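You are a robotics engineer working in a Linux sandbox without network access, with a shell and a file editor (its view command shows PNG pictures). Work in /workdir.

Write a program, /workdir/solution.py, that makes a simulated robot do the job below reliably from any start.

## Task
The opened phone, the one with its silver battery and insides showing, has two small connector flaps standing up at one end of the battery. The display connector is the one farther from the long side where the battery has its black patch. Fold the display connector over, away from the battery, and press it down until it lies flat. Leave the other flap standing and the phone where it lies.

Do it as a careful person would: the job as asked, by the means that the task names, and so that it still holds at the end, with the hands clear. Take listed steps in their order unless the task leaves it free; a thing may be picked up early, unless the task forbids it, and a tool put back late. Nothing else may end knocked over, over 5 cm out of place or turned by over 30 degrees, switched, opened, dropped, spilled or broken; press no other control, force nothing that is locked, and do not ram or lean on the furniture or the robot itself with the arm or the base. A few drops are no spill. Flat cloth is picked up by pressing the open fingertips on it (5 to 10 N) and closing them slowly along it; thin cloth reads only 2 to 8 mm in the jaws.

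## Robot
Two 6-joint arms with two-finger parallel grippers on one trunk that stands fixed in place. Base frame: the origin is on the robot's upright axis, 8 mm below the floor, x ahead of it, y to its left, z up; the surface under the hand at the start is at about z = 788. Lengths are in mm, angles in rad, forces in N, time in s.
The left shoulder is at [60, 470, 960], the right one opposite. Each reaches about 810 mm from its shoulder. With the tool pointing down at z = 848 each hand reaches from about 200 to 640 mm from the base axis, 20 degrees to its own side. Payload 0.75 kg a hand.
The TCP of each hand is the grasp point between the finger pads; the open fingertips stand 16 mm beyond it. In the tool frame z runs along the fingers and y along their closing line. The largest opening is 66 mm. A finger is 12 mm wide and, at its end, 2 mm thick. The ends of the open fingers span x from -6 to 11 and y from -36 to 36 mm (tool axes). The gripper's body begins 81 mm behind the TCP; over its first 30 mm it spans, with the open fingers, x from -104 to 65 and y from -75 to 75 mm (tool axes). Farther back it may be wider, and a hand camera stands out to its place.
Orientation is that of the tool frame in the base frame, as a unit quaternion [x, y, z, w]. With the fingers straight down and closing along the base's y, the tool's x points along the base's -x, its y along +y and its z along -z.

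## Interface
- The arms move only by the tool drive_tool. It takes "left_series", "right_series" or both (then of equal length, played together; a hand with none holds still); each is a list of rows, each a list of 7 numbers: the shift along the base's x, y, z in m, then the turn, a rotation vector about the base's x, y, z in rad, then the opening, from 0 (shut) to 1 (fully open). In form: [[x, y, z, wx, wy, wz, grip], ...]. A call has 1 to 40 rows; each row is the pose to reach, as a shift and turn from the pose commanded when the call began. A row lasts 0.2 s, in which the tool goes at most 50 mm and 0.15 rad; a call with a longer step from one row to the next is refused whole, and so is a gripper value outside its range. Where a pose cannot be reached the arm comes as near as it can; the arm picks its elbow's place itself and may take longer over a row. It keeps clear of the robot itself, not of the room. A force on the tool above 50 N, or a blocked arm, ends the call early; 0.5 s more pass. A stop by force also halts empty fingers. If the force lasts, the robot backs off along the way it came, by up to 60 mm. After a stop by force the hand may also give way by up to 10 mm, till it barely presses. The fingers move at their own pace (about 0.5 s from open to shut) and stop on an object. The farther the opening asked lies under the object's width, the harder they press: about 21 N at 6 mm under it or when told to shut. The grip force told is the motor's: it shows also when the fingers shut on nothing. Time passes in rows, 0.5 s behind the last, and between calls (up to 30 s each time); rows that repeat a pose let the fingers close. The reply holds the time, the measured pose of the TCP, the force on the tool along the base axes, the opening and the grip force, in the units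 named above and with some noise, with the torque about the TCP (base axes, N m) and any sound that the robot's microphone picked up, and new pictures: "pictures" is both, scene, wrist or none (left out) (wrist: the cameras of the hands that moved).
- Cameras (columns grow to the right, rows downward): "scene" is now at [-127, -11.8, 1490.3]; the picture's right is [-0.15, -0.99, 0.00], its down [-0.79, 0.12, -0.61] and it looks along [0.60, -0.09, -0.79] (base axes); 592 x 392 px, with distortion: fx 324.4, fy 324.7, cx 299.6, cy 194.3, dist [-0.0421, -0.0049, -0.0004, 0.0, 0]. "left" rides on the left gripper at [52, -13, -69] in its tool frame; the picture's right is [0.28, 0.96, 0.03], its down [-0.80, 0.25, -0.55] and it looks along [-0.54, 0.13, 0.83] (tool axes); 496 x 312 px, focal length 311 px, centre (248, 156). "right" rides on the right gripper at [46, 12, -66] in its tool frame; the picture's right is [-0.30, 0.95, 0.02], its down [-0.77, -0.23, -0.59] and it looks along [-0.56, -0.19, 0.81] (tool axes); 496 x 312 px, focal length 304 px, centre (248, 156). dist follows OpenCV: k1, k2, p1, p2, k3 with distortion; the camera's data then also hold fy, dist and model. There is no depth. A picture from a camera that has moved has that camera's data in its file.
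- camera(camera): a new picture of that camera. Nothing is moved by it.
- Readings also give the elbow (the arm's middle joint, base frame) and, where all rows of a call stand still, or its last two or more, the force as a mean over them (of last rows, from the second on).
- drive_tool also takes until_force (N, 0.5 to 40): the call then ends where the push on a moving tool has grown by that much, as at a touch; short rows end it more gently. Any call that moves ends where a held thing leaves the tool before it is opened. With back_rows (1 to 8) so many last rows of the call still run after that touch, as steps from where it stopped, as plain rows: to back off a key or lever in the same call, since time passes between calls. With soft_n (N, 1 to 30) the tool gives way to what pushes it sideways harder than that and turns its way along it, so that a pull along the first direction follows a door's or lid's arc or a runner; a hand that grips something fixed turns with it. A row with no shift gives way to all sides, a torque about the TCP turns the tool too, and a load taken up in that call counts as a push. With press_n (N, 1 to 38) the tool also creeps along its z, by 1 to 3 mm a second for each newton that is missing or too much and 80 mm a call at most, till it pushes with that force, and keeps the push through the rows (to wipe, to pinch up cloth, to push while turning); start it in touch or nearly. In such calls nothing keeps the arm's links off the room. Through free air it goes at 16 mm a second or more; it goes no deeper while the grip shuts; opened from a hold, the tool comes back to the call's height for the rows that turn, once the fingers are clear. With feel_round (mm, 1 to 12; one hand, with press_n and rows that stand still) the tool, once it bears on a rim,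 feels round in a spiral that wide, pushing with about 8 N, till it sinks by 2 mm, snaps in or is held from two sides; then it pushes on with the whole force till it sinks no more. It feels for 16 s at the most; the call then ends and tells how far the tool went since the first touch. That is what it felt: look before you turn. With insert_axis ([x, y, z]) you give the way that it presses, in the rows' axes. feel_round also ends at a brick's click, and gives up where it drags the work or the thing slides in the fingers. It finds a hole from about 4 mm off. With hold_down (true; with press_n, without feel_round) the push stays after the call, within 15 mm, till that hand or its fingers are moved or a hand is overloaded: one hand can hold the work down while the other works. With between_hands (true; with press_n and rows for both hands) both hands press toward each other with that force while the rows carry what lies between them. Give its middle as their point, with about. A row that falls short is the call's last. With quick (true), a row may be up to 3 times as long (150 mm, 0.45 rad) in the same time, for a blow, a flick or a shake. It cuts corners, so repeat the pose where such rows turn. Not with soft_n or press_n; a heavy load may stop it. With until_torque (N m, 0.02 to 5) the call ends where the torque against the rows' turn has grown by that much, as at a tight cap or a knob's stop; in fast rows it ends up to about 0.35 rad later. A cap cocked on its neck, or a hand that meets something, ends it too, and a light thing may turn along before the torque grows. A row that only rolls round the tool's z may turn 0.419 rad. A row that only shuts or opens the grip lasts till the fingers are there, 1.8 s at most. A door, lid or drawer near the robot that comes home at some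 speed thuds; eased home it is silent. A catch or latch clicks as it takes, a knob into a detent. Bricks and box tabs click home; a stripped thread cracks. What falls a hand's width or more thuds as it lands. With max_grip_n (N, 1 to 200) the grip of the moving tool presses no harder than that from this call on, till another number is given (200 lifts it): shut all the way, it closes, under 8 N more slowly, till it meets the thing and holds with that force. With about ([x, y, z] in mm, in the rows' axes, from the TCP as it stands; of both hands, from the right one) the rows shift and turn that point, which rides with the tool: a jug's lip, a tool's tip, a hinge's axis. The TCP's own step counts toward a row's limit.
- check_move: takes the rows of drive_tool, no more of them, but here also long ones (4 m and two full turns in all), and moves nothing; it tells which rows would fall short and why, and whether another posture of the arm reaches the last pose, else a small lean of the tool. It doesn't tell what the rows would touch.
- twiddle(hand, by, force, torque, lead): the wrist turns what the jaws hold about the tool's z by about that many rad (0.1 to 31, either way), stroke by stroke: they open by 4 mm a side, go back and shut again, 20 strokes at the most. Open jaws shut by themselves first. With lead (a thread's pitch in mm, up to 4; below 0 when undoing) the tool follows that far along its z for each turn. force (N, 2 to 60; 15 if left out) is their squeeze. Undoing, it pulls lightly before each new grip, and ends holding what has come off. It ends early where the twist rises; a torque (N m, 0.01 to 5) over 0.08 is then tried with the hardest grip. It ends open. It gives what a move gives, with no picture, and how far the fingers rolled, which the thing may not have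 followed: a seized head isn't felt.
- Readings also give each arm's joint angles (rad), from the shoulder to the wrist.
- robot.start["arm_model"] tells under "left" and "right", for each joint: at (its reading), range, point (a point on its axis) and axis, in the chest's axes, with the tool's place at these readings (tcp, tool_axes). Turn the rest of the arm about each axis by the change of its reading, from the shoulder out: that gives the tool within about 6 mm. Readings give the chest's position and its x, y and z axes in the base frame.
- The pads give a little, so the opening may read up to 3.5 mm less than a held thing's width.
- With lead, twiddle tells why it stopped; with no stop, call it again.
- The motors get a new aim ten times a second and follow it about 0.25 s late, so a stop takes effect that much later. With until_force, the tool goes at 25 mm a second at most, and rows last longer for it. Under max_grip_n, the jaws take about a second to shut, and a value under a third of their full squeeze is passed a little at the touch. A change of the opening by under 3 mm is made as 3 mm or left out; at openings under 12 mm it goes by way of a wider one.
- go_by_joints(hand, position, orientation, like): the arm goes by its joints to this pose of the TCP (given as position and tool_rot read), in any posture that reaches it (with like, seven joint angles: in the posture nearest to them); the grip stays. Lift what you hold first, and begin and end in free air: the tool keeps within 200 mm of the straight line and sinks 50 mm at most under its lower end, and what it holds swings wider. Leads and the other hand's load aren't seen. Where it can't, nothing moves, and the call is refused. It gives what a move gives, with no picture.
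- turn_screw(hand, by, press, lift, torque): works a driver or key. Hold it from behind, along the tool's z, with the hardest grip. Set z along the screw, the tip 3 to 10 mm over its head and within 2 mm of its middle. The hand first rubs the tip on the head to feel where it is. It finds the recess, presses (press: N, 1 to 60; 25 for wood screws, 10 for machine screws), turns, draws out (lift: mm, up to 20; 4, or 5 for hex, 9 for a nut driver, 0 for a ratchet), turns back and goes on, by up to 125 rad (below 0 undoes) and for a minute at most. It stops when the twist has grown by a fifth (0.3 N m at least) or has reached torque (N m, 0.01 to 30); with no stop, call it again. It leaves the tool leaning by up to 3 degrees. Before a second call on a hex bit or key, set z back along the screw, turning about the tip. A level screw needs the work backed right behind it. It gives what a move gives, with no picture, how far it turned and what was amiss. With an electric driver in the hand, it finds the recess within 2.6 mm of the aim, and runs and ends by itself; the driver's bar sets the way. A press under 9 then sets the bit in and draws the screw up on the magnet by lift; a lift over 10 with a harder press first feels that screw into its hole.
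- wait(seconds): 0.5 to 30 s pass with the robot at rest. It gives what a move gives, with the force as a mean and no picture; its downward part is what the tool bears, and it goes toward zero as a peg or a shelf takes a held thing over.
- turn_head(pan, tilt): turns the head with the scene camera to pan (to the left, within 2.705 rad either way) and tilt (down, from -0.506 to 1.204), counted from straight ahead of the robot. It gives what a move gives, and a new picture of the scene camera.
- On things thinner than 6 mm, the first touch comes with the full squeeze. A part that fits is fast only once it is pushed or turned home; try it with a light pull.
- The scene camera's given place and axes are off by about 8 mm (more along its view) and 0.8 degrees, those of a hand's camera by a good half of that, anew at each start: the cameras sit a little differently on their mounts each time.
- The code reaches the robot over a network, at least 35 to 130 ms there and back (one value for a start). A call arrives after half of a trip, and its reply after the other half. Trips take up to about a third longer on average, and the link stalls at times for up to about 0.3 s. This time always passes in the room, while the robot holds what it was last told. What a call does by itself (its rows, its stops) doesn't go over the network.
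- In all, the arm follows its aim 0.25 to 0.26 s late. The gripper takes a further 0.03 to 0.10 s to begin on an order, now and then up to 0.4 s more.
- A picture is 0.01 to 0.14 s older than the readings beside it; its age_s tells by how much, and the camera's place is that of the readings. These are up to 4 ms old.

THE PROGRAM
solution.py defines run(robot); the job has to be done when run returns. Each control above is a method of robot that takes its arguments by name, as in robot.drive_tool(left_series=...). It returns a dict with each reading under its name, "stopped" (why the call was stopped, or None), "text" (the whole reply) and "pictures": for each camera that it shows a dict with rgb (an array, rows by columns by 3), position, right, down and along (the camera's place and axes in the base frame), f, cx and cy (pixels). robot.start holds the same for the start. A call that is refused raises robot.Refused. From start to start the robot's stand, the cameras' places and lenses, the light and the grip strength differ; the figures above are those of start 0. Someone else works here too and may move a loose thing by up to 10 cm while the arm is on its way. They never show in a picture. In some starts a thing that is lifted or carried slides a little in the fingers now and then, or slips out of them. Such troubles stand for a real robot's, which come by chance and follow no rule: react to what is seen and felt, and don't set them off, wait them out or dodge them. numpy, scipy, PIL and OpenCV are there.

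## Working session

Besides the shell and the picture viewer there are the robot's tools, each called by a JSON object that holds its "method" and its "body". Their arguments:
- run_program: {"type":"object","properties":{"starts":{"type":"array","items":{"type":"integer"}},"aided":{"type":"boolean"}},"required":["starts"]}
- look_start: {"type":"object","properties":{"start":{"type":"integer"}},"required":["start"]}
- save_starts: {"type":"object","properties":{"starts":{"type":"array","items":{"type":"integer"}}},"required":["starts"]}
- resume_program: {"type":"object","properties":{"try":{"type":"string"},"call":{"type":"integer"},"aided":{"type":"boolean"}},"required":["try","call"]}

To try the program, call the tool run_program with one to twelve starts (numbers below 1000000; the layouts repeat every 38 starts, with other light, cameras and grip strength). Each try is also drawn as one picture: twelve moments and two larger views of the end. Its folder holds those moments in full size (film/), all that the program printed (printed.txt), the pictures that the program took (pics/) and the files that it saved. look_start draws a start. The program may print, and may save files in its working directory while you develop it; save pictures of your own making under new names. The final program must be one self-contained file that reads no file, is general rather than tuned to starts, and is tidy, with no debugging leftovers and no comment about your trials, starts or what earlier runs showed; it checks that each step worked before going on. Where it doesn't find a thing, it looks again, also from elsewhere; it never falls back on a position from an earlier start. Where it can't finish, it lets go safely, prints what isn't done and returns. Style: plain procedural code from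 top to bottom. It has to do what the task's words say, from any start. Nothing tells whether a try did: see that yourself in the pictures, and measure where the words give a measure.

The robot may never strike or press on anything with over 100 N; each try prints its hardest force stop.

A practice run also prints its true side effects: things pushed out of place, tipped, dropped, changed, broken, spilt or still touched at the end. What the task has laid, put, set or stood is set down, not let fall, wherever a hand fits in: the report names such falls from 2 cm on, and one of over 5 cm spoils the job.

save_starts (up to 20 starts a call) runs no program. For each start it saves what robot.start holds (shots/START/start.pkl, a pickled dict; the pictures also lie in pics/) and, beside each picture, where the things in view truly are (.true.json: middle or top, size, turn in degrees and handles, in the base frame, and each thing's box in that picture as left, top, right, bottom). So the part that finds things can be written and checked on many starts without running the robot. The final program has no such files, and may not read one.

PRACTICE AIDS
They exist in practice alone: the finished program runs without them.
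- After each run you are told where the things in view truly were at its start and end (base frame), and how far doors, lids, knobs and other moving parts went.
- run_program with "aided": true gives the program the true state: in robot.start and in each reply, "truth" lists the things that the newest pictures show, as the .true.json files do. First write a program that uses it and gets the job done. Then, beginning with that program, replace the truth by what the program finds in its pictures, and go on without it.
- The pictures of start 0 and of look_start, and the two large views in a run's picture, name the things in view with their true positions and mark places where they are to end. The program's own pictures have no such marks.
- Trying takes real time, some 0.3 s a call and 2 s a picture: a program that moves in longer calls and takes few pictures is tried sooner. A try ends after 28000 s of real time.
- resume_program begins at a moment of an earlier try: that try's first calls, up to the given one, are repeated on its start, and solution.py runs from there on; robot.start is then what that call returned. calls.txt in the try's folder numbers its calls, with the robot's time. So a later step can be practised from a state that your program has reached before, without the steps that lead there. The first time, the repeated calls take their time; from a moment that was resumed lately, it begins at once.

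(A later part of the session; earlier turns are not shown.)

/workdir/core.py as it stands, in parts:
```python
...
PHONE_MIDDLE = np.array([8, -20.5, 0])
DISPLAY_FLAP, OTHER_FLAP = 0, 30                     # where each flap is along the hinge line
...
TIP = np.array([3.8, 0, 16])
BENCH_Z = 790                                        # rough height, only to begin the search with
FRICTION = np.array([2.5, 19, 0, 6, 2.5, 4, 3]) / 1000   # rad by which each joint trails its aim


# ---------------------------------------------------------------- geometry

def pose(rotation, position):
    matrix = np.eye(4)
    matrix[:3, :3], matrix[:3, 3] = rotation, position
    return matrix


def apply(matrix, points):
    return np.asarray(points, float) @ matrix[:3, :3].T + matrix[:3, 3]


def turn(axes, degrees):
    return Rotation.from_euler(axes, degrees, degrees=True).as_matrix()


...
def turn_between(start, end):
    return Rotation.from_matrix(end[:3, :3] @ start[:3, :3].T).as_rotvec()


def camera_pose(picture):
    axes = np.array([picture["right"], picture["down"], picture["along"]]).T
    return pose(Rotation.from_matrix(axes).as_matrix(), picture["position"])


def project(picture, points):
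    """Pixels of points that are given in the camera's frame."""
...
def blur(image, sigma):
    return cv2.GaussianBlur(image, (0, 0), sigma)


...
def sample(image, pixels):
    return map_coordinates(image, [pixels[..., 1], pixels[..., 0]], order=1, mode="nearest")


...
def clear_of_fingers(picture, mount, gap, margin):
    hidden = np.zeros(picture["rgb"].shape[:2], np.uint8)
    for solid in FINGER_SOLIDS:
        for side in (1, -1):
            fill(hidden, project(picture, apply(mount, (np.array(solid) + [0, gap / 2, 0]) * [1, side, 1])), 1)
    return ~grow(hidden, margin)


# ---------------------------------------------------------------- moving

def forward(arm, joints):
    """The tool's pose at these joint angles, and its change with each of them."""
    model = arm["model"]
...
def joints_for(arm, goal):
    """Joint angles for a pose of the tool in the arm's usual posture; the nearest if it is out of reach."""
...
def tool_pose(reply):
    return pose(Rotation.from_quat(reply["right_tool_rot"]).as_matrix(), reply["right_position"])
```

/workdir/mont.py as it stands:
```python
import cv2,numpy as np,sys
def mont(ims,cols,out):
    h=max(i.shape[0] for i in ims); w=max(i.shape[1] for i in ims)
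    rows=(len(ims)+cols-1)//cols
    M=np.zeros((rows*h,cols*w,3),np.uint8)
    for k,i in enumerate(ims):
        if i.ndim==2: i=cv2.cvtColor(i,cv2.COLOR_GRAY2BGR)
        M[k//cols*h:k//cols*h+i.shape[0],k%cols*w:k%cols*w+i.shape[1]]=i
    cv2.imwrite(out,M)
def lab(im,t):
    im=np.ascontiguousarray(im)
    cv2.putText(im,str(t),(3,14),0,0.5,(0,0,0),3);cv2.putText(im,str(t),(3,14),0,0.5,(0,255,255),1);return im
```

View /workdir/v/a.png

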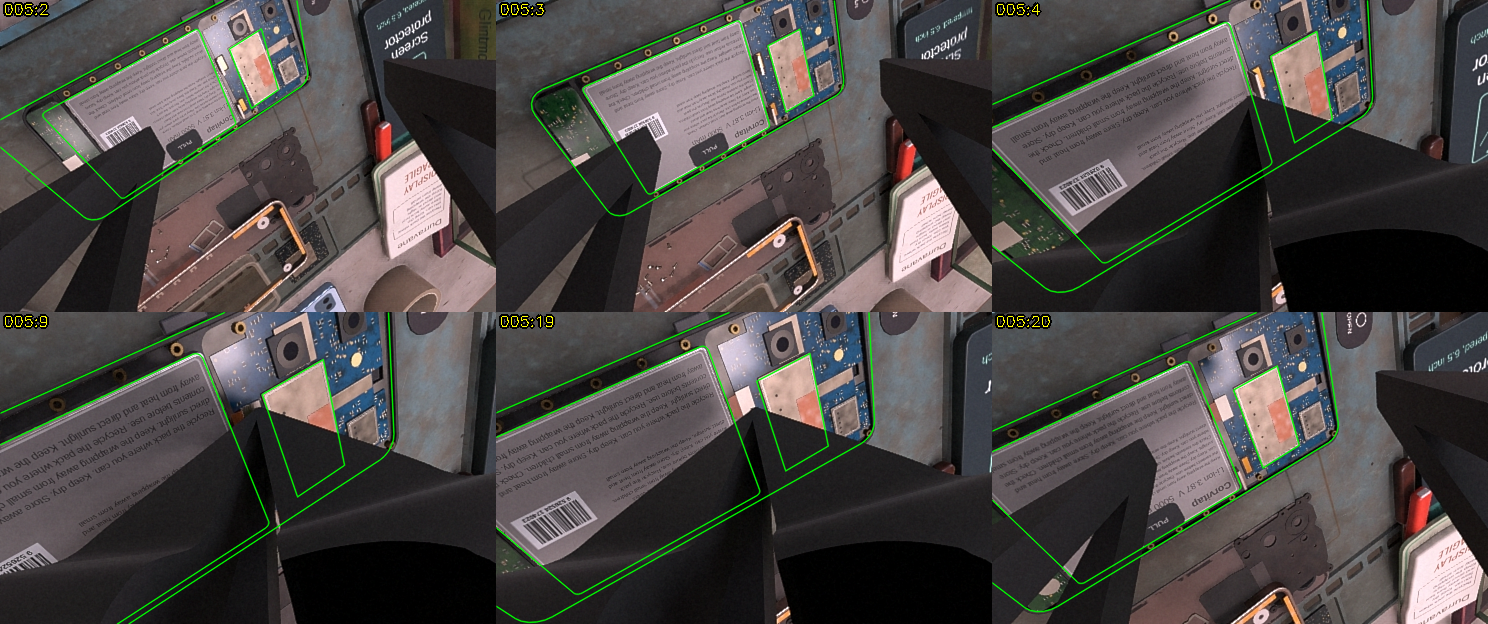

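```bash
cd /workdir; cat > rect.py <<'E'
import sys,pickle,glob
from core import *
from mont import *
ims=[]
for a in sys.argv[1:]:
    d,k,ang,x0=a.split(':');L=pickle.load(open(glob.glob(f'runs/{d}*')[0]+'/log.pkl','rb'))
    r=L[int(k)];p=r['pictures']['right'];s=20
    y,x=np.meshgrid(np.arange(-4,14,1/s),np.arange(-9,9,1/s))
    P=np.stack([x+float(x0),y,0*x+.7],-1)@turn('x',float(ang)).T
    o=cv2.remap(p['rgb'][...,::-1].copy(),project(p,apply(r['view'],P)).astype(np.float32),None,cv2.INTER_CUBIC)
    for yy in range(-4,14,2):
        for xx in range(-8,9,2): cv2.circle(o,((yy+4)*s,(xx+9)*s),3 if xx==yy==0 else 1,(0,255,0),-1)
    ims.append(lab(o,a))
mont(ims,4,'v/a.png')
E
python3 rect.py 005:19:0:0 005:20:0:0 005:14:0:0 005:9:10:0
```

```text
(no output)
```

View /workdir/v/a.png

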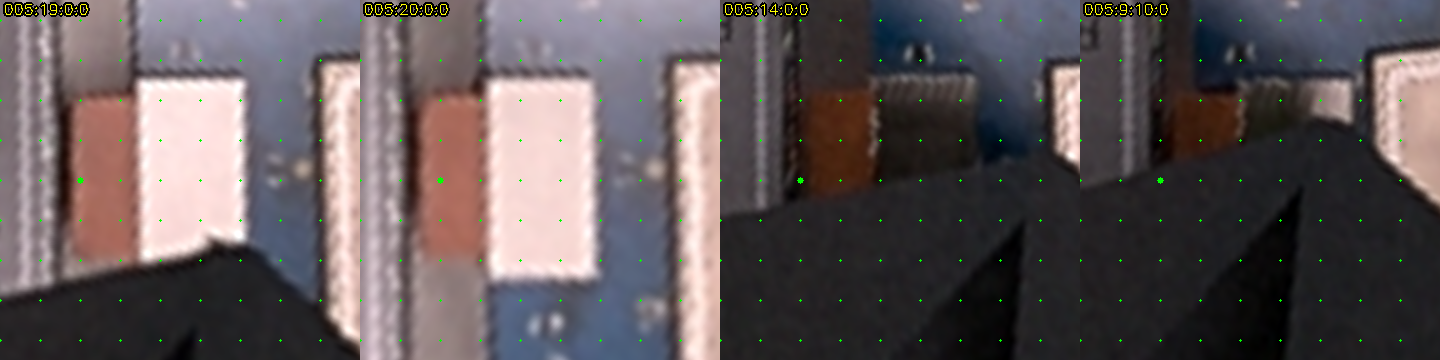

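```bash
cd /workdir; python3 - <<'E'
s=open('core.py').read()
s=s.replace('''FRICTION = np.array([2.5, 19, 0, 6, 2.5, 4, 3]) / 1000   # rad by which each joint trails its aim
''','''FRICTION = np.array([2.5, 19, 0, 6, 2.5, 4, 3]) / 1000   # rad by which each joint trails its aim
STIFFNESS = np.array([400, 300, 1, 300, 70, 70, 70]) * 1000   # N mm per rad
''')
s=s.replace('''

# ---------------------------------------------------------------- moving
''','''

def flap_angle(picture, clear, view, flap):
    """The angle in degrees at which the outline of a flap's steel plate fits the picture best."""
    colours = blur(np.sqrt(picture["rgb"].astype(np.float32)), 0.7)
    corners = np.array([(-5.1, 3.3, 0.7), (-5.1, 8.8, 0.7), (5.1, 8.8, 0.7), (5.1, 3.3, 0.7)]) + [flap, 0, 0]
    shifts = np.mgrid[-1:1.1:0.5, -1:1.1:0.5].reshape(2, -1, 1).transpose(1, 2, 0)
    shares = np.linspace(0.12, 0.88, 12)[:, None]
    angles = np.arange(-10, 106, 2)
    scores = np.zeros((len(angles), len(shifts)))
    for score, angle in zip(scores, angles):
        pixels = project(picture, apply(view, corners @ turn("x", angle).T))
        for a, b in zip(pixels, np.roll(pixels, 1, 0)):
            length = np.linalg.norm(b - a) + 1e-6
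            across = (b - a)[::-1] * [-1, 1] / length
            line = a + (b - a) * shares + shifts
            rise = np.stack([sample(colours[..., c], line + across) - sample(colours[..., c], line - across)
                             for c in range(3)], -1) * sample(clear.astype(float), line)[..., None]
            score += np.sqrt(np.linalg.norm(np.median(rise, 1), axis=1))
    return angles[scores.max(1).argmax()]


# ---------------------------------------------------------------- moving
''')
open('core.py','w').write(s)
E
cat > main2.py <<'E'

def goal_pose(phone, tip):
    """The pose that the tool should read for the fingers' end to be at this point of the phone frame."""
    rotation = phone["axes"] @ phone["lean"]
    return pose(rotation, apply(phone["place"], tip) - rotation @ TIP)


def reachable(arm, goal, bend):
    joints = joints_for(arm, goal)
    low, high = np.array(arm["model"]["range"]).T
    margin = np.minimum(0.12, (high - low) / 2) - 1e-6
    return joints[3] > bend and np.all((joints > low + margin) & (joints < high - margin))


def choose_lean(arm, phone):
    """Lean the tool as little as the arm's reach allows, with the fingers' end along the hinge."""
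    choices = [(lean, side, roll) for lean in range(-38, 39, 4) for side in (0, -7, 7, -14, 14) for roll in (0, 180)]
    camera_near = 0 if phone["place"][0, 0] > -0.3 else 180
    for lean, side, roll in sorted(choices, key=lambda c: abs(c[0] - 23) + 2 * abs(c[1]) + abs(c[2] - camera_near)):
        phone["lean"] = turn("yzxy", (180, roll, lean, side))
        if reachable(arm, goal_pose(phone, PRESS_AT), 0.8) and reachable(arm, goal_pose(phone, CHECK_AT), 0.7):
            return True
    return False


def play(robot, arm, aims, grip):
    """Lead the tool's aim through these poses and take a picture there; true if the arm went freely."""
    rows = [[*(aim[:3, 3] - arm["aim"][:3, 3]) / 1000, *turn_between(arm["aim"], aim), grip] for aim in aims]
    reply = robot.drive_tool(right_series=np.array(rows + rows[-1:]).tolist(), pictures="wrist")
    arm.update(reply=reply, aim=aims[-1], clicked=arm["clicked"] or "click" in str(reply.get("heard")))
    if reply["stopped"] or "out of reach" in reply["text"]:
        arm.update(aim=tool_pose(reply), slack=0 * FRICTION)
        return False
    return True


def move(robot, arm, goal, grip, pace):
    """Go from the read pose to the goal at pace mm a row, first taking up each joint's friction."""
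    here = tool_pose(arm["reply"])
    change = joints_for(arm, goal) - joints_for(arm, here)
    slack = np.where(abs(change) > 0.0015, np.sign(change) * FRICTION, arm["slack"])
    aim = joints_for(arm, arm["aim"]) + slack - arm["slack"]
    count = min(38, int(max(np.linalg.norm(goal[:3, 3] - here[:3, 3]) / pace, abs(change).max() / 0.06)) + 1)
    arm["slack"] = slack
    return play(robot, arm, [forward(arm, aim + change * k / count)[0] for k in range(count + 1)], grip)


# ---------------------------------------------------------------- the steps of the job

def expected_view(arm, phone):
    here = tool_pose(arm["reply"])
    rotation = phone["axes"].T @ here[:3, :3]
    tip = apply(np.linalg.inv(phone["place"]) @ here, TIP)
    return arm["mount"] @ np.linalg.inv(pose(rotation, tip - rotation @ TIP))


def track(arm, phone, guesses=((0, 0, 0),)):
    """Measure in the newest picture where the fingers' end is on the phone; false if the phone isn't there."""
    picture, here = arm["reply"]["pictures"]["right"], tool_pose(arm["reply"])
    clear = clear_of_fingers(picture, arm["mount"], arm["reply"]["right_finger_gap"], 4)
    score, view = 0, None
    for about_x, about_y, farther in guesses:
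        guess = expected_view(arm, phone) @ pose(turn("xy", (about_x, about_y)), (0, 0, 0))
        guess[:3, 3] *= 1 + farther
        score, view = max((score, view), fit_phone(picture, clear, guess), key=lambda fit: fit[0])
        if score > 0.58:
            break
    if score < 0.35:
        return False
    tool = np.linalg.inv(view) @ arm["mount"]
    axes = here[:3, :3] @ tool[:3, :3].T
    if axes[2, 2] < np.cos(np.radians(14)):
        return False
    # The tool's read tilt is off by some degrees, but its read shifts are true: the phone lies level.
    level = turn("z", np.degrees(np.arctan2(axes[1, 0] - axes[0, 1], axes[0, 0] + axes[1, 1])))
    tip = apply(tool, TIP)
    phone.update(axes=axes, place=pose(level, apply(here, TIP) - level @ tip), tip=tip, sight=(picture, clear, view))
    return True


def find_from_head(robot, picture):
    """Where the scene camera sees the phone, turning the head if need be; None if it doesn't."""
    for pan in (None, 0, -0.45, 0.45):
        if pan is not None:
            picture = robot.turn_head(pan=pan, tilt=0.85)["pictures"]["scene"]
        score, place = search_phone(picture, np.ones(picture["rgb"].shape[:2]), (500, 0), 480)
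        if score > 0.58:
            return place
    return None


def find_from_hand(robot, arm, phone):
    """Look at the phone from above and from nearer, and measure the camera's seat by the open fingers."""
    for tip, pace in ((FAR_LOOK, 25), (NEAR_LOOK, 15)):
        move(robot, arm, goal_pose(phone, tip), 1, pace)
        picture = arm["reply"]["pictures"]["right"]
        arm["open_pictures"].append(picture)
        share, arm["mount"] = fit_mount(arm["open_pictures"], arm["given_mount"])
        if tip == FAR_LOOK or not track(arm, phone):
            clear = clear_of_fingers(picture, arm["mount"], arm["reply"]["right_finger_gap"], 4)
            _, place = search_phone(picture, clear, apply(phone["place"], PHONE_MIDDLE), 240, (0.86, 0.93, 1, 1.07, 1.15))
            phone.update(place=place, axes=place[:3, :3])
            if not track(arm, phone, GUESSES):
                return "the hand camera did not find the phone"
        if not choose_lean(arm, phone):
            return "the connector is out of reach"
    return None if share > 0.7 else "the hand camera did not find the fingertips"


def fold(robot, arm, phone):
    """Lower the shut fingers behind the flap, clear of the battery, and push it over."""
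    for tip, pace, tolerance in FOLD_PATH:
        for _ in range(3):
            if not move(robot, arm, goal_pose(phone, tip), 0, pace):
                return "the arm was held up"
            if not track(arm, phone):
                return "the phone went out of sight"
            miss = phone["tip"] - tip
            if np.all(abs(miss) < tolerance) or miss[2] < -tolerance[2]:
                break
        if np.any(abs(miss) >= tolerance):
            return "the fingers did not keep to their way"
    return None


def press(robot, arm, phone):
    """Press on the plate, harder step by step until it clicks, keeping the fingers' end on its middle."""
    relaxed = arm["aim"]
    resting = arm["reply"]["right_contact_force"][2]
    for _ in range(24):
        here = tool_pose(arm["reply"])
        drift = phone["tip"] - PRESS_AT
        force = arm["reply"]["right_contact_force"][2] - resting
        if arm["clicked"] or force > MOST_PRESS or abs(drift[0]) > 5 or abs(drift[1]) > 3.5 or drift[2] < -2:
            break
        joints = joints_for(arm, here)
        down = np.array([0, 0, -PRESS_STEP])
        push = forward(arm, joints)[1].T @ np.r_[down, np.cross(here[:3, :3] @ TIP, down)] / STIFFNESS
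        back = pose(np.eye(3), phone["place"][:3, :3] @ (drift * [-0.6, -0.6, 0])) @ here
        change = push + joints_for(arm, back) - joints
        aim = joints_for(arm, arm["aim"])
        if not play(robot, arm, [forward(arm, aim + change * k / 3)[0] for k in (1, 2, 3)], 0) or not track(arm, phone):
            return
    start, end = joints_for(arm, arm["aim"]), joints_for(arm, relaxed)
    play(robot, arm, [forward(arm, joints)[0] for joints in np.linspace(start, end, 5)], 0)


def rise(robot, arm, phone, height, grip):
    """Lift the fingers' end to this height over the phone, drawing in toward the shoulder if the reach is short."""
    here = tool_pose(arm["reply"])
    lift = max(0, height - apply(np.linalg.inv(phone["place"]) @ here, TIP)[2])
    inward = (apply(arm["chest"], arm["model"]["point"][1]) - here[:3, 3]) * [1, 1, 0]
    for share in (0, 0.02, 0.05, 0.1):
        goal = pose(np.eye(3), share * inward + [0, 0, lift]) @ here
        if reachable(arm, goal, 0.6):
            break
    move(robot, arm, goal, grip, max(4, lift / 8))


def check(robot, arm, phone):
    """Look at the flap between the open fingers."""
    move(robot, arm, goal_pose(phone, CHECK_AT), 1, 4)
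    if not track(arm, phone, GUESSES):
        return "the connector could not be seen after the press"
    angle = flap_angle(*phone["sight"], DISPLAY_FLAP)
    print(f"The display connector is seen at about {max(0, angle)} degrees; click heard: {arm['clicked']}.")
    return None if angle <= (14 if arm["clicked"] else 2) else "the display connector does not lie flat"


def attempt(robot, arm, scene):
    """One go at the whole job: None if it worked, else what went wrong. The hand ends clear of the phone."""
    place = find_from_head(robot, scene)
    if place is None:
        return "the opened phone was not found"
    phone = {"place": place, "axes": place[:3, :3]}
    if not choose_lean(arm, phone):
        return "the connector is out of reach"
    try:
        trouble = find_from_hand(robot, arm, phone)
        if not trouble:
            trouble = fold(robot, arm, phone)
            if not trouble:
                press(robot, arm, phone)
            rise(robot, arm, phone, 28, 0)
        trouble = trouble or check(robot, arm, phone)
    except robot.Refused as refusal:
        trouble = f"a move was refused ({refusal})"
    rise(robot, arm, phone, 130, round(arm["reply"]["right_finger_gap"] / 66))
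    return trouble


def run(robot):
    start = robot.start
    home = tool_pose(start)
    mount = np.linalg.inv(camera_pose(start["pictures"]["right"])) @ home
    arm = {"model": start["arm_model"]["right"], "chest": pose(np.array(start["chest axes"]).T, start["chest position"]),
           "reply": start, "aim": home, "slack": 0 * FRICTION, "clicked": False,
           "given_mount": mount, "mount": mount, "open_pictures": [start["pictures"]["right"]]}
    scene = start["pictures"]["scene"]
    for _ in range(ATTEMPTS):
        trouble = attempt(robot, arm, scene)
        if not trouble:
            print("Done: the display connector is folded over and pressed flat.")
            return
        print(f"Backing off: {trouble}.")
        move(robot, arm, home, 1, 25)
        scene = robot.camera(camera="scene")["pictures"]["scene"]
    print(f"Not done: the display connector is not known to be pressed flat, as {trouble}.")
E
python3 - <<'E'
s=open('/workdir/core.py').read()
s=s.replace('''

# ---------------------------------------------------------------- geometry
''','''
# Places of the fingers' end in the phone frame.
FAR_LOOK, NEAR_LOOK, CHECK_AT, PRESS_AT = (-25, -50, 130), (-15, -25, 70), (-12, 0, 38), (0, 6.5, 2.4)
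FOLD_PATH = [  # place, mm a row, allowed miss
    ((-2, -16, 34), 7, (7, 7, 7)),
    ((0, -11, 17), 4, (4, 4, 4)),
    ((0, -7, 6.8), 2, (3, 3, 1.5)),
    ((0, 0, 6.3), 1.5, (3.5, 3, 1.8)),
    ((0, 6, 5.5), 1.5, (3.5, 1.8, 2.2)),
]
GUESSES = [(x, y, farther) for farther in (0, 0.06, -0.06) for x, y in ((0, 0), (5, 0), (-5, 0), (0, 5), (0, -5))]
PRESS_STEP, MOST_PRESS = 1.5, 28                     # N
ATTEMPTS = 5


# ---------------------------------------------------------------- geometry
''')
open('/workdir/core.py','w').write(s)
E
cat > devwrap.py <<'E'


_run,_track,_fit,_fm,_sp,_cl=run,track,fit_phone,fit_mount,search_phone,choose_lean
SC=[]
def fit_phone(*a):
    o=_fit(*a);SC.append(round(float(o[0]),2));return o
def fit_mount(*a):
    o=_fm(*a);print('mount %.2f'%o[0],apply(o[1],TIP).round(2));return o
def search_phone(*a):
    o=_sp(*a);print('search %.2f'%o[0],o[1][:3,3].round(),round(np.degrees(np.arctan2(o[1][1,0],o[1][0,0]))));return o
def choose_lean(arm,phone):
    o=_cl(arm,phone);print('lean',o,np.degrees(np.arcsin(phone['lean'][:2,2])).round());return o
def track(arm,phone,*a):
    SC.clear();r=arm['reply']
    e=apply(np.linalg.inv(phone["place"]) @ tool_pose(r), TIP)
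    o=_track(arm,phone,*a)
    t={x['name']:x for x in r.get('truth',[])}
    lag=joints_for(arm,tool_pose(r))-joints_for(arm,arm["aim"])
    if o:
        r.update(view=phone['sight'][2],mount=arm['mount'],tip=phone['tip'],score=max(SC),surprise=phone['tip']-e,lag=lag)
        print('#%d'%r['n'],SC,'tip',phone['tip'].round(1),'surp',(phone['tip']-e).round(1),'ax',np.degrees(Rotation.from_matrix(phone['axes']).as_rotvec()).round(1),'lag',(lag*1000).round().astype(int)[[0,1,3,4,5]],'Fz',r['right_contact_force'][2],t.get('display connector',{}).get('now',''),r.get('heard',''))
    else: print('#%d'%r['n'],'LOST',SC)
    return o
def run(robot):
    import pickle,sys,io,contextlib
    LOG=[robot.start]
    np.set_printoptions(suppress=True,linewidth=200)
    class W:
        def __getattr__(s,n):
            f=getattr(robot,n)
            if n in('start','Refused'): return f
            def g(*a,**k):
                r=f(*a,**k);r['call']=(n,k);r['n']=len(LOG);LOG.append(r)
                if r.get('stopped') or 'reach' in r['text']: print('!!',r['n'],r.get('stopped'),[(a,b) for a,b in r.items() if 'reach' in a])
                if r.get('heard'): print('heard',r['n'],r['heard'])
                return r
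            return g
    buf=io.StringIO()
    try:
        with contextlib.redirect_stdout(buf): _run(W())
    finally:
        pickle.dump(LOG,open('log.pkl','wb'));open('dev.txt','w').write(buf.getvalue())
        print('\n'.join(l for l in buf.getvalue().splitlines() if l[:1].isupper() or l[:2]=='!!'))
E
cat core.py main2.py devwrap.py > solution.py; python3 -c "import solution"
```

```text
(no output)
```

{"method": "run_program", "body": {"starts": [3,7], "aided": true}}

```text
start 3: the program crashed; ended at 0 s after 0 calls; force stops 0; side effects: none; picture: runs/006_start3/film.png
truly, at the start (base frame, mm): blue sticker middle [394.0, 245.0, 871.0], turned 1.0 degrees; taped camera module middle [442.0, 243.0, 902.0], turned 1.0 degrees; steel tweezers middle [502.0, -123.0, 789.0], turned 18.0 degrees; grey precision screwdriver middle [467.0, -171.0, 793.0], turned -169.0 degrees; phone battery middle [462.0, 21.0, 790.0], turned -91.0 degrees; steel tweezers leg middle [504.0, -129.0, 789.0], turned to -0.0 degrees (shut 0.0, open 5.0); phone power key middle [425.0, 60.0, 789.0], slid to -0.0 (shut 0.0, open 1.0); opened phone middle [463.0, 41.0, 788.0], turned -91.0 degrees; soldering iron middle [399.0, -303.0, 856.0], turned -172.0 degrees; pink precision screwdriver middle [493.0, -190.0, 792.0], turned -179.0 degrees; grey screwdriver swivel cap middle [520.0, -161.0, 794.0], turned to 0.0 degrees (shut 0.0, open 360.0); phone volume key middle [425.0, 86.0, 789.0], slid to -0.0 (shut 0.0, open 1.0); cleaning toothbrush middle [485.0, -215.0, 794.0], turned 0.0 degrees; metal spudger middle [515.0, -181.0, 786.0], turned -170.0 degrees; shield cover middle [409.0, -270.0, 783.0], turned -89.0 degrees; rubber band middle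 [539.0, -150.0, 786.0]
truly, at the end (base frame, mm): blue sticker middle [394.0, 245.0, 871.0], turned 1.0 degrees; taped camera module middle [442.0, 243.0, 902.0], turned 1.0 degrees; steel tweezers middle [502.0, -123.0, 789.0], turned 18.0 degrees; grey precision screwdriver middle [467.0, -171.0, 793.0], turned -169.0 degrees; phone battery middle [462.0, 21.0, 790.0], turned -91.0 degrees; steel tweezers leg middle [504.0, -129.0, 789.0], turned to -0.0 degrees (shut 0.0, open 5.0); phone power key middle [425.0, 60.0, 789.0], slid to -0.0 (shut 0.0, open 1.0); opened phone middle [463.0, 41.0, 788.0], turned -91.0 degrees; soldering iron middle [399.0, -303.0, 856.0], turned -172.0 degrees; pink precision screwdriver middle [493.0, -190.0, 792.0], turned -179.0 degrees; grey screwdriver swivel cap middle [520.0, -161.0, 794.0], turned to 0.0 degrees (shut 0.0, open 360.0); phone volume key middle [425.0, 86.0, 789.0], slid to -0.0 (shut 0.0, open 1.0); cleaning toothbrush middle [485.0, -215.0, 794.0], turned 0.0 degrees; metal spudger middle [515.0, -181.0, 786.0], turned -170.0 degrees; shield cover middle [409.0, -270.0, 783.0], turned -89.0 degrees; rubber band middle [539.0, -150.0, 786.0]
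truly, parts that move: steel tweezers leg turns from 0 (shut) to 5 (open) degrees: -0 at the start, -0 to -0 on the way, -0 at the end; phone power key slides from 0 (shut) to 1 (open) mm: -0 at the start, -0 to -0 on the way, -0 at the end; grey screwdriver swivel cap turns from 0 (shut) to 360 (open) degrees: 0 at the start, 0 to 0 on the way, 0 at the end; phone volume key slides from 0 (shut) to 1 (open) mm: -0 at the start, -0 to -0 on the way, -0 at the end

Traceback (most recent call last):
  File "solution.py", line 592, in run
    with contextlib.redirect_stdout(buf): _run(W())
                                          ~~~~^^^^^
  File "solution.py", line 545, in run
    trouble = attempt(robot, arm, scene)
  File "solution.py", line 520, in attempt
    if not choose_lean(arm, phone):
           ~~~~~~~~~~~^^^^^^^^^^^^
  File "solution.py", line 564, in choose_lean
    o=_cl(arm,phone);print('lean',o,np.degrees(np.arcsin(phone['lean'][:2,2])).round());return o
  File "solution.py", line 364, in choose_lean
    phone["lean"] = turn("yzxy", (180, roll, lean, side))
                    ~~~~^^^^^^^^^^^^^^^^^^^^^^^^^^^^^^^^^
  File "solution.py", line 89, in turn
    return Rotation.from_euler(axes, degrees, degrees=True).as_matrix()
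           ~~~~~~~~~~~~~~~~~~~^^^^^^^^^^^^^^^^^^^^^^^^^^^^^
  File "scipy/spatial/transform/_rotation.pyx", line 1413, in scipy.spatial.transform._rotation.Rotation.from_euler
ValueError: Expected axis specification to be a non-empty string of upto 3 characters, got yzxy

start 7: the program crashed; ended at 0 s after 0 calls; force stops 0; side effects: none; picture: runs/006_start7/film.png
truly, at the start (base frame, mm): display connector middle [395.0, 17.0, 793.0], turned to 46.7 degrees (shut 0.0, open 100.0); taped camera module middle [379.0, 195.0, 900.0], turned 2.0 degrees; blue sticker middle [331.0, 196.0, 870.0], turned 2.0 degrees; lens sticker strip middle [427.0, 200.0, 864.0], turned 2.0 degrees; carded battery middle [460.0, 323.0, 945.0], turned -34.0 degrees; green display box middle [479.0, 267.0, 895.0], turned -87.0 degrees; steel tweezers middle [445.0, -171.0, 788.0], turned 19.0 degrees; grey precision screwdriver middle [410.0, -219.0, 792.0], turned -169.0 degrees; phone battery middle [403.0, -27.0, 789.0], turned -90.0 degrees; steel tweezers leg middle [447.0, -177.0, 788.0], turned to -0.0 degrees (shut 0.0, open 5.0); soldering iron middle [344.0, -352.0, 855.0], turned -171.0 degrees; green display box middle [479.0, 267.0, 854.0], turned -87.0 degrees; opened phone middle [403.0, -7.0, 787.0], turned -90.0 degrees; grey screwdriver swivel cap middle [463.0, -208.0, 793.0], turned to 0.0 degrees (shut 0.0, open 360.0); pink precision screwdriver middle [437.0, -237.0, 791.0], turned -178.0 degrees; pry card middle [379.0, 97.0, 784.0], turned -8.0 degrees
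truly, at the end (base frame, mm): display connector middle [395.0, 17.0, 793.0], turned to 46.7 degrees (shut 0.0, open 100.0); taped camera module middle [379.0, 195.0, 900.0], turned 2.0 degrees; blue sticker middle [331.0, 196.0, 870.0], turned 2.0 degrees; lens sticker strip middle [427.0, 200.0, 864.0], turned 2.0 degrees; carded battery middle [460.0, 323.0, 945.0], turned -34.0 degrees; green display box middle [479.0, 267.0, 895.0], turned -87.0 degrees; steel tweezers middle [445.0, -171.0, 788.0], turned 19.0 degrees; grey precision screwdriver middle [410.0, -219.0, 792.0], turned -169.0 degrees; phone battery middle [403.0, -27.0, 789.0], turned -90.0 degrees; steel tweezers leg middle [447.0, -177.0, 788.0], turned to -0.0 degrees (shut 0.0, open 5.0); soldering iron middle [344.0, -352.0, 855.0], turned -171.0 degrees; green display box middle [479.0, 267.0, 854.0], turned -87.0 degrees; opened phone middle [403.0, -7.0, 787.0], turned -90.0 degrees; grey screwdriver swivel cap middle [463.0, -208.0, 793.0], turned to 0.0 degrees (shut 0.0, open 360.0); pink precision screwdriver middle [437.0, -237.0, 791.0], turned -178.0 degrees; pry card middle [379.0, 97.0, 784.0], turned -8.0 degrees
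truly, parts that move: display connector turns from 0 (shut) to 100 (open) degrees: 46.7 at the start, 46.7 to 46.7 on the way, 46.7 at the end; steel tweezers leg turns from 0 (shut) to 5 (open) degrees: -0 at the start, -0 to -0 on the way, -0 at the end; grey screwdriver swivel cap turns from 0 (shut) to 360 (open) degrees: 0 at the start, 0 to 0 on the way, 0 at the end

Traceback (most recent call last):
  File "solution.py", line 592, in run
    with contextlib.redirect_stdout(buf): _run(W())
                                          ~~~~^^^^^
  File "solution.py", line 545, in run
    trouble = attempt(robot, arm, scene)
  File "solution.py", line 520, in attempt
    if not choose_lean(arm, phone):
           ~~~~~~~~~~~^^^^^^^^^^^^
  File "solution.py", line 564, in choose_lean
    o=_cl(arm,phone);print('lean',o,np.degrees(np.arcsin(phone['lean'][:2,2])).round());return o
  File "solution.py", line 364, in choose_lean
    phone["lean"] = turn("yzxy", (180, roll, lean, side))
                    ~~~~^^^^^^^^^^^^^^^^^^^^^^^^^^^^^^^^^
  File "solution.py", line 89, in turn
    return Rotation.from_euler(axes, degrees, degrees=True).as_matrix()
           ~~~~~~~~~~~~~~~~~~~^^^^^^^^^^^^^^^^^^^^^^^^^^^^^
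  File "scipy/spatial/transform/_rotation.pyx", line 1413, in scipy.spatial.transform._rotation.Rotation.from_euler
ValueError: Expected axis specification to be a non-empty string of upto 3 characters, got yzxy
```

```bash
cd /workdir; for D in $(ls -d runs/* | tail -2); do echo $D; cat $D/dev.txt | head -40; done
```

```text
runs/006_start3
search 0.80 [447.  56. 790.] 0
runs/006_start7
search 0.84 [411.   8. 790.] 0
```

```bash
cd /workdir; sed -i 's/turn("yzxy", (180, roll, lean, side))/turn("zxy", (roll, lean, side)) @ turn("y", 180)/' main2.py; cat core.py main2.py devwrap.py > solution.py; python3 -c "import solution"
```

```text
(no output)
```

{"method": "run_program", "body": {"starts": [3,7], "aided": true}}

```text
start 3: the program ran to its end; ended at 38 s after 14 calls; force stops 0; side effects: none; picture: runs/007_start3/film.png
truly, at the start (base frame, mm): blue sticker middle [394.0, 245.0, 871.0], turned 1.0 degrees; taped camera module middle [442.0, 243.0, 902.0], turned 1.0 degrees; steel tweezers middle [502.0, -123.0, 789.0], turned 18.0 degrees; grey precision screwdriver middle [467.0, -171.0, 793.0], turned -169.0 degrees; phone battery middle [462.0, 21.0, 790.0], turned -91.0 degrees; steel tweezers leg middle [504.0, -129.0, 789.0], turned to -0.0 degrees (shut 0.0, open 5.0); phone power key middle [425.0, 60.0, 789.0], slid to -0.0 (shut 0.0, open 1.0); opened phone middle [463.0, 41.0, 788.0], turned -91.0 degrees; soldering iron middle [399.0, -303.0, 856.0], turned -172.0 degrees; pink precision screwdriver middle [493.0, -190.0, 792.0], turned -179.0 degrees; grey screwdriver swivel cap middle [520.0, -161.0, 794.0], turned to 0.0 degrees (shut 0.0, open 360.0); phone volume key middle [425.0, 86.0, 789.0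], slid to -0.0 (shut 0.0, open 1.0); cleaning toothbrush middle [485.0, -215.0, 794.0], turned 0.0 degrees; metal spudger middle [515.0, -181.0, 786.0], turned -170.0 degrees; shield cover middle [409.0, -270.0, 783.0], turned -89.0 degrees; rubber band middle [539.0, -150.0, 786.0]
truly, at the end (base frame, mm): display connector middle [454.0, 66.0, 790.0], turned to -0.0 degrees (shut 0.0, open 100.0); battery connector middle [484.0, 60.0, 796.0], turned to 96.0 degrees (shut 0.0, open 100.0); phone power key middle [424.0, 59.0, 789.0], slid to -0.0 (shut 0.0, open 1.0); phone battery middle [461.0, 20.0, 790.0], turned -90.0 degrees; opened phone middle [462.0, 40.0, 788.0], turned -90.0 degrees; main board middle [462.0, 89.0, 789.0], turned -89.0 degrees; phone volume key middle [424.0, 85.0, 789.0], slid to -0.0 (shut 0.0, open 1.0); pry card middle [440.0, 145.0, 786.0], turned -9.0 degrees; board cover middle [558.0, 56.0, 788.0], turned -90.0 degrees; phone back cover middle [563.0, 9.0, 787.0], turned -90.0 degrees; silicone repair mat middle [545.0, -25.0, 785.0], turned -89.0 degrees; taped camera module middle [442.0, 243.0, 902.0], turned 1.0 degrees; blue sticker middle [394.0, 245.0, 871.0], turned 1.0 degrees; lens sticker strip middle [490.0, 247.0, 866.0], turned 1.0 degrees; wooden-handled pry stick middle [583.0, 162.0, 789.0], turned -1.0 degrees; phone middle frame middle [603.0, -23.0, 799.0], turned -90.0 degrees
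truly, parts that move: steel tweezers leg turns from 0 (shut) to 5 (open) degrees: -0 at the start, -0 to -0 on the way, -0 at the end; phone power key slides from 0 (shut) to 1 (open) mm: -0 at the start, -0 to -0 on the way, -0 at the end; grey screwdriver swivel cap turns from 0 (shut) to 360 (open) degrees: 0 at the start, 0 to 0 on the way, 0 at the end; phone volume key slides from 0 (shut) to 1 (open) mm: -0 at the start, -0 to -0 on the way, -0 at the end; display connector turns from 0 (shut) to 100 (open) degrees: 47.1 at the start, -0 to 47.1 on the way, -0 at the end; battery connector turns from 0 (shut) to 100 (open) degrees: 96 at the start, 96 to 96 on the way, 96 at the end
The display connector is seen at about 4 degrees; click heard: True.
Done: the display connector is folded over and pressed flat.

start 7: the program ran to its end; ended at 39 s after 16 calls; force stops 0; side effects: none; picture: runs/007_start7/film.png
truly, at the start (base frame, mm): display connector middle [395.0, 17.0, 793.0], turned to 46.7 degrees (shut 0.0, open 100.0); taped camera module middle [379.0, 195.0, 900.0], turned 2.0 degrees; blue sticker middle [331.0, 196.0, 870.0], turned 2.0 degrees; lens sticker strip middle [427.0, 200.0, 864.0], turned 2.0 degrees; carded battery middle [460.0, 323.0, 945.0], turned -34.0 degrees; green display box middle [479.0, 267.0, 895.0], turned -87.0 degrees; steel tweezers middle [445.0, -171.0, 788.0], turned 19.0 degrees; grey precision screwdriver middle [410.0, -219.0, 792.0], turned -169.0 degrees; phone battery middle [403.0, -27.0, 789.0], turned -90.0 degrees; steel tweezers leg middle [447.0, -177.0, 788.0], turned to -0.0 degrees (shut 0.0, open 5.0); soldering iron middle [344.0, -352.0, 855.0], turned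 -171.0 degrees; green display box middle [479.0, 267.0, 854.0], turned -87.0 degrees; opened phone middle [403.0, -7.0, 787.0], turned -90.0 degrees; grey screwdriver swivel cap middle [463.0, -208.0, 793.0], turned to 0.0 degrees (shut 0.0, open 360.0); pink precision screwdriver middle [437.0, -237.0, 791.0], turned -178.0 degrees; pry card middle [379.0, 97.0, 784.0], turned -8.0 degrees
truly, at the end (base frame, mm): display connector middle [395.0, 19.0, 789.0], turned to -0.0 degrees (shut 0.0, open 100.0); battery connector middle [425.0, 13.0, 795.0], turned to 96.0 degrees (shut 0.0, open 100.0); phone power key middle [365.0, 12.0, 788.0], slid to -0.0 (shut 0.0, open 1.0); phone battery middle [403.0, -27.0, 789.0], turned -90.0 degrees; phone volume key middle [365.0, 38.0, 788.0], slid to -0.0 (shut 0.0, open 1.0); opened phone middle [403.0, -7.0, 787.0], turned -90.0 degrees; main board middle [403.0, 42.0, 788.0], turned -88.0 degrees; pry card middle [379.0, 97.0, 784.0], turned -8.0 degrees; board cover middle [498.0, 9.0, 786.0], turned -89.0 degrees; taped camera module middle [379.0, 195.0, 900.0], turned 2.0 degrees; phone back cover middle [504.0, -37.0, 785.0], turned -89.0 degrees; sim tray middle [503.0, -49.0, 786.0], turned -73.0 degrees; silicone repair mat middle [486.0, -72.0, 783.0], turned -88.0 degrees; blue sticker middle [331.0, 196.0, 870.0], turned 2.0 degrees; lens sticker strip middle [427.0, 200.0, 864.0], turned 2.0 degrees; wooden-handled pry stick middle [522.0, 116.0, 788.0], turned 0.0 degrees
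truly, parts that move: display connector turns from 0 (shut) to 100 (open) degrees: 46.7 at the start, -0 to 46.7 on the way, -0 at the end; steel tweezers leg turns from 0 (shut) to 5 (open) degrees: -0 at the start, -0 to -0 on the way, -0 at the end; grey screwdriver swivel cap turns from 0 (shut) to 360 (open) degrees: 0 at the start, 0 to 0 on the way, 0 at the end; battery connector turns from 0 (shut) to 100 (open) degrees: 96 at the start, 96 to 96 on the way, 96 at the end; phone power key slides from 0 (shut) to 1 (open) mm: -0 at the start, -0 to -0 on the way, -0 at the end; phone volume key slides from 0 (shut) to 1 (open) mm: -0 at the start, -0 to -0 on the way, -0 at the end
The display connector is seen at about 4 degrees; click heard: True.
Done: the display connector is folded over and pressed flat.
```

```bash
cd /workdir; for D in $(ls -d runs/* | tail -2); do echo $D; cat $D/dev.txt | head -32; done
```

```text
runs/007_start3
search 0.80 [447.  56. 790.] 0
lean True [ 0. 30.]
mount 0.98 [15.04 -5.36 86.29]
search 0.75 [455.  70. 803.] -6
#1 [0.77] tip [-35.5 -57.5 120.2] surp [-7.8 11.2  9.4] ax [ 3.   1.6 -3.4] lag [  1 -17  23   2  -3] Fz 0.9 47.1 
lean True [ 0. 34.]
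mount 0.98 [15.03 -5.35 86.26]
#2 [0.65] tip [-16.6 -23.3  66.5] surp [-1.3  0.2 -2.5] ax [ 2.8  1.8 -3.7] lag [  4 -13  18  -1  -5] Fz 2.1 47.1 
lean True [ 0. 34.]
#3 [0.58] tip [ -2.  -17.8  32.1] surp [ 0.4 -0.6 -0.5] ax [ 2.7  2.  -3.8] lag [  3 -15  26   3  -9] Fz 2.3 47.1 
#4 [0.57] tip [ -0.7 -11.1  16.6] surp [ 0.2  0.  -0.6] ax [ 2.8  2.2 -3.9] lag [ -1 -19  33   5 -13] Fz 4.2 47.1 
#5 [0.55] tip [-0.5 -7.2  7.2] surp [-0.1  0.1  0.4] ax [ 2.6  2.  -4. ] lag [ -2 -24  46  16 -23] Fz 4.2 47.1 
#6 [0.52] tip [-0.2 -2.1  5. ] surp [ 0.3 -0.2 -0.1] ax [ 2.7  2.  -3.8] lag [ -3 -27  55  20 -31] Fz 3.3 47.1 
#7 [0.5] tip [2.2 5.7 5.4] surp [ 0.9 -0.  -0.1] ax [ 2.7  2.1 -3.7] lag [ -4 -22  42  11 -22] Fz 3.4 31.4 
#8 [0.49] tip [1.5 6.4 3.3] surp [ 0.1 -0.  -0.3] ax [ 2.6  1.9 -3.7] lag [ -3 -23  42  12 -31] Fz 2.9 8.8 
#9 [0.49] tip [1.5 6.4 3.2] surp [-0.  0.  0.] ax [ 2.6  2.  -3.8] lag [ -5 -23  35  13 -29] Fz 4.2 8.5 
heard 10 click
#10 [0.49] tip [1.5 6.5 2.5] surp [0.2 0.3 0. ] ax [ 2.6  2.  -3.7] lag [ -6 -24  31  15 -30] Fz 4.7 -0.0 click
#13 [0.63] tip [-10.1   1.5  41.1] surp [0.5 1.3 0.6] ax [ 2.7  2.  -3.5] lag [ -2  31  16   1 -12] Fz -5.5 -0.0 
The display connector is seen at about 4 degrees; click heard: True.
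Done: the display connector is folded over and pressed flat.
runs/007_start7
search 0.84 [411.   8. 790.] 0
lean True [ 0. 22.]
mount 1.00 [ -4.65 -13.78  95.35]
search 0.71 [393.  14. 790.] 0
#1 [0.75] tip [-11.6 -57.8 127.5] surp [-2.9 -0.1  3.9] ax [ 1.  -0.3  1.1] lag [  2 -15   8   1  -3] Fz 5.7 46.7 
lean True [ 0. 22.]
mount 1.00 [ -4.65 -13.75  95.33]
#2 [0.66] tip [-16.7 -25.8  67.3] surp [-0.2  0.1 -1.4] ax [ 0.9 -0.4  1.1] lag [  0 -16  23  -8  -1] Fz 1.1 46.7 
lean True [ 0. 22.]
#3 [0.6] tip [ -2.9 -17.1  32.5] surp [-0.   0.5 -0.7] ax [ 0.9 -0.2  1. ] lag [  4 -19  32  -6  -4] Fz 2.3 46.7 
#4 [0.59] tip [ -0.  -11.6  16.6] surp [ 0.  -0.  -0.4] ax [ 0.9 -0.3  1. ] lag [ -4 -23  41   5 -12] Fz 3.6 46.7 
#5 [0.53] tip [-0.  -7.2  5.7] surp [ 0.  -0.   0.1] ax [ 0.7 -0.3  0.9] lag [ -4 -22  45  12 -19] Fz 4.4 46.7 
#6 [0.54] tip [0.3 0.1 6. ] surp [-0.   0.  -0.1] ax [ 0.8 -0.3  1. ] lag [ -3 -20  42   8 -24] Fz 2.9 46.7 
#7 [0.54] tip [-1.2  6.4  6.2] surp [-0.2  0.  -0. ] ax [ 0.8 -0.3  0.9] lag [  0 -20  37  -1 -17] Fz 2.2 32.9 
#8 [0.53] tip [-1.4  6.3  5.5] surp [0.2 0.1 0.1] ax [ 0.6 -0.4  1. ] lag [  2 -24  37  -4 -17] Fz 4.7 28.8 
#9 [0.53] tip [-1.4  6.6  3.7] surp [-0.2 -0.1  0. ] ax [ 0.7 -0.3  0.9] lag [  2 -25  40   4 -25] Fz 3.7 12.9 
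#10 [0.53] tip [-1.5  6.6  3.3] surp [-0.1  0.1  0. ] ax [ 0.7 -0.3  1. ] lag [  3 -29  43   6 -29] Fz 4.8 9.5 
#11 [0.53] tip [-1.5  6.6  3.1] surp [ 0.2  0.2 -0.2] ax [ 0.6 -0.4  0.9] lag [  4 -31  37   6 -22] Fz 6.6 7.4 
heard 12 click
#12 [0.53] tip [-1.5  6.6  2.4] surp [ 0.1 -0.2 -0.1] ax [ 0.6 -0.3  1. ] lag [  4 -34  39  12 -25] Fz 8.1 -0.0 click
#15 [0.61] tip [-11.7   0.3  38.6] surp [-0.8 -0.3  0.6] ax [ 0.8 -0.3  0.9] lag [ -2  26  21   1 -12] Fz -3.8 -0.0 
The display connector is seen at about 4 degrees; click heard: True.
Done: the display connector is folded over and pressed flat.
```

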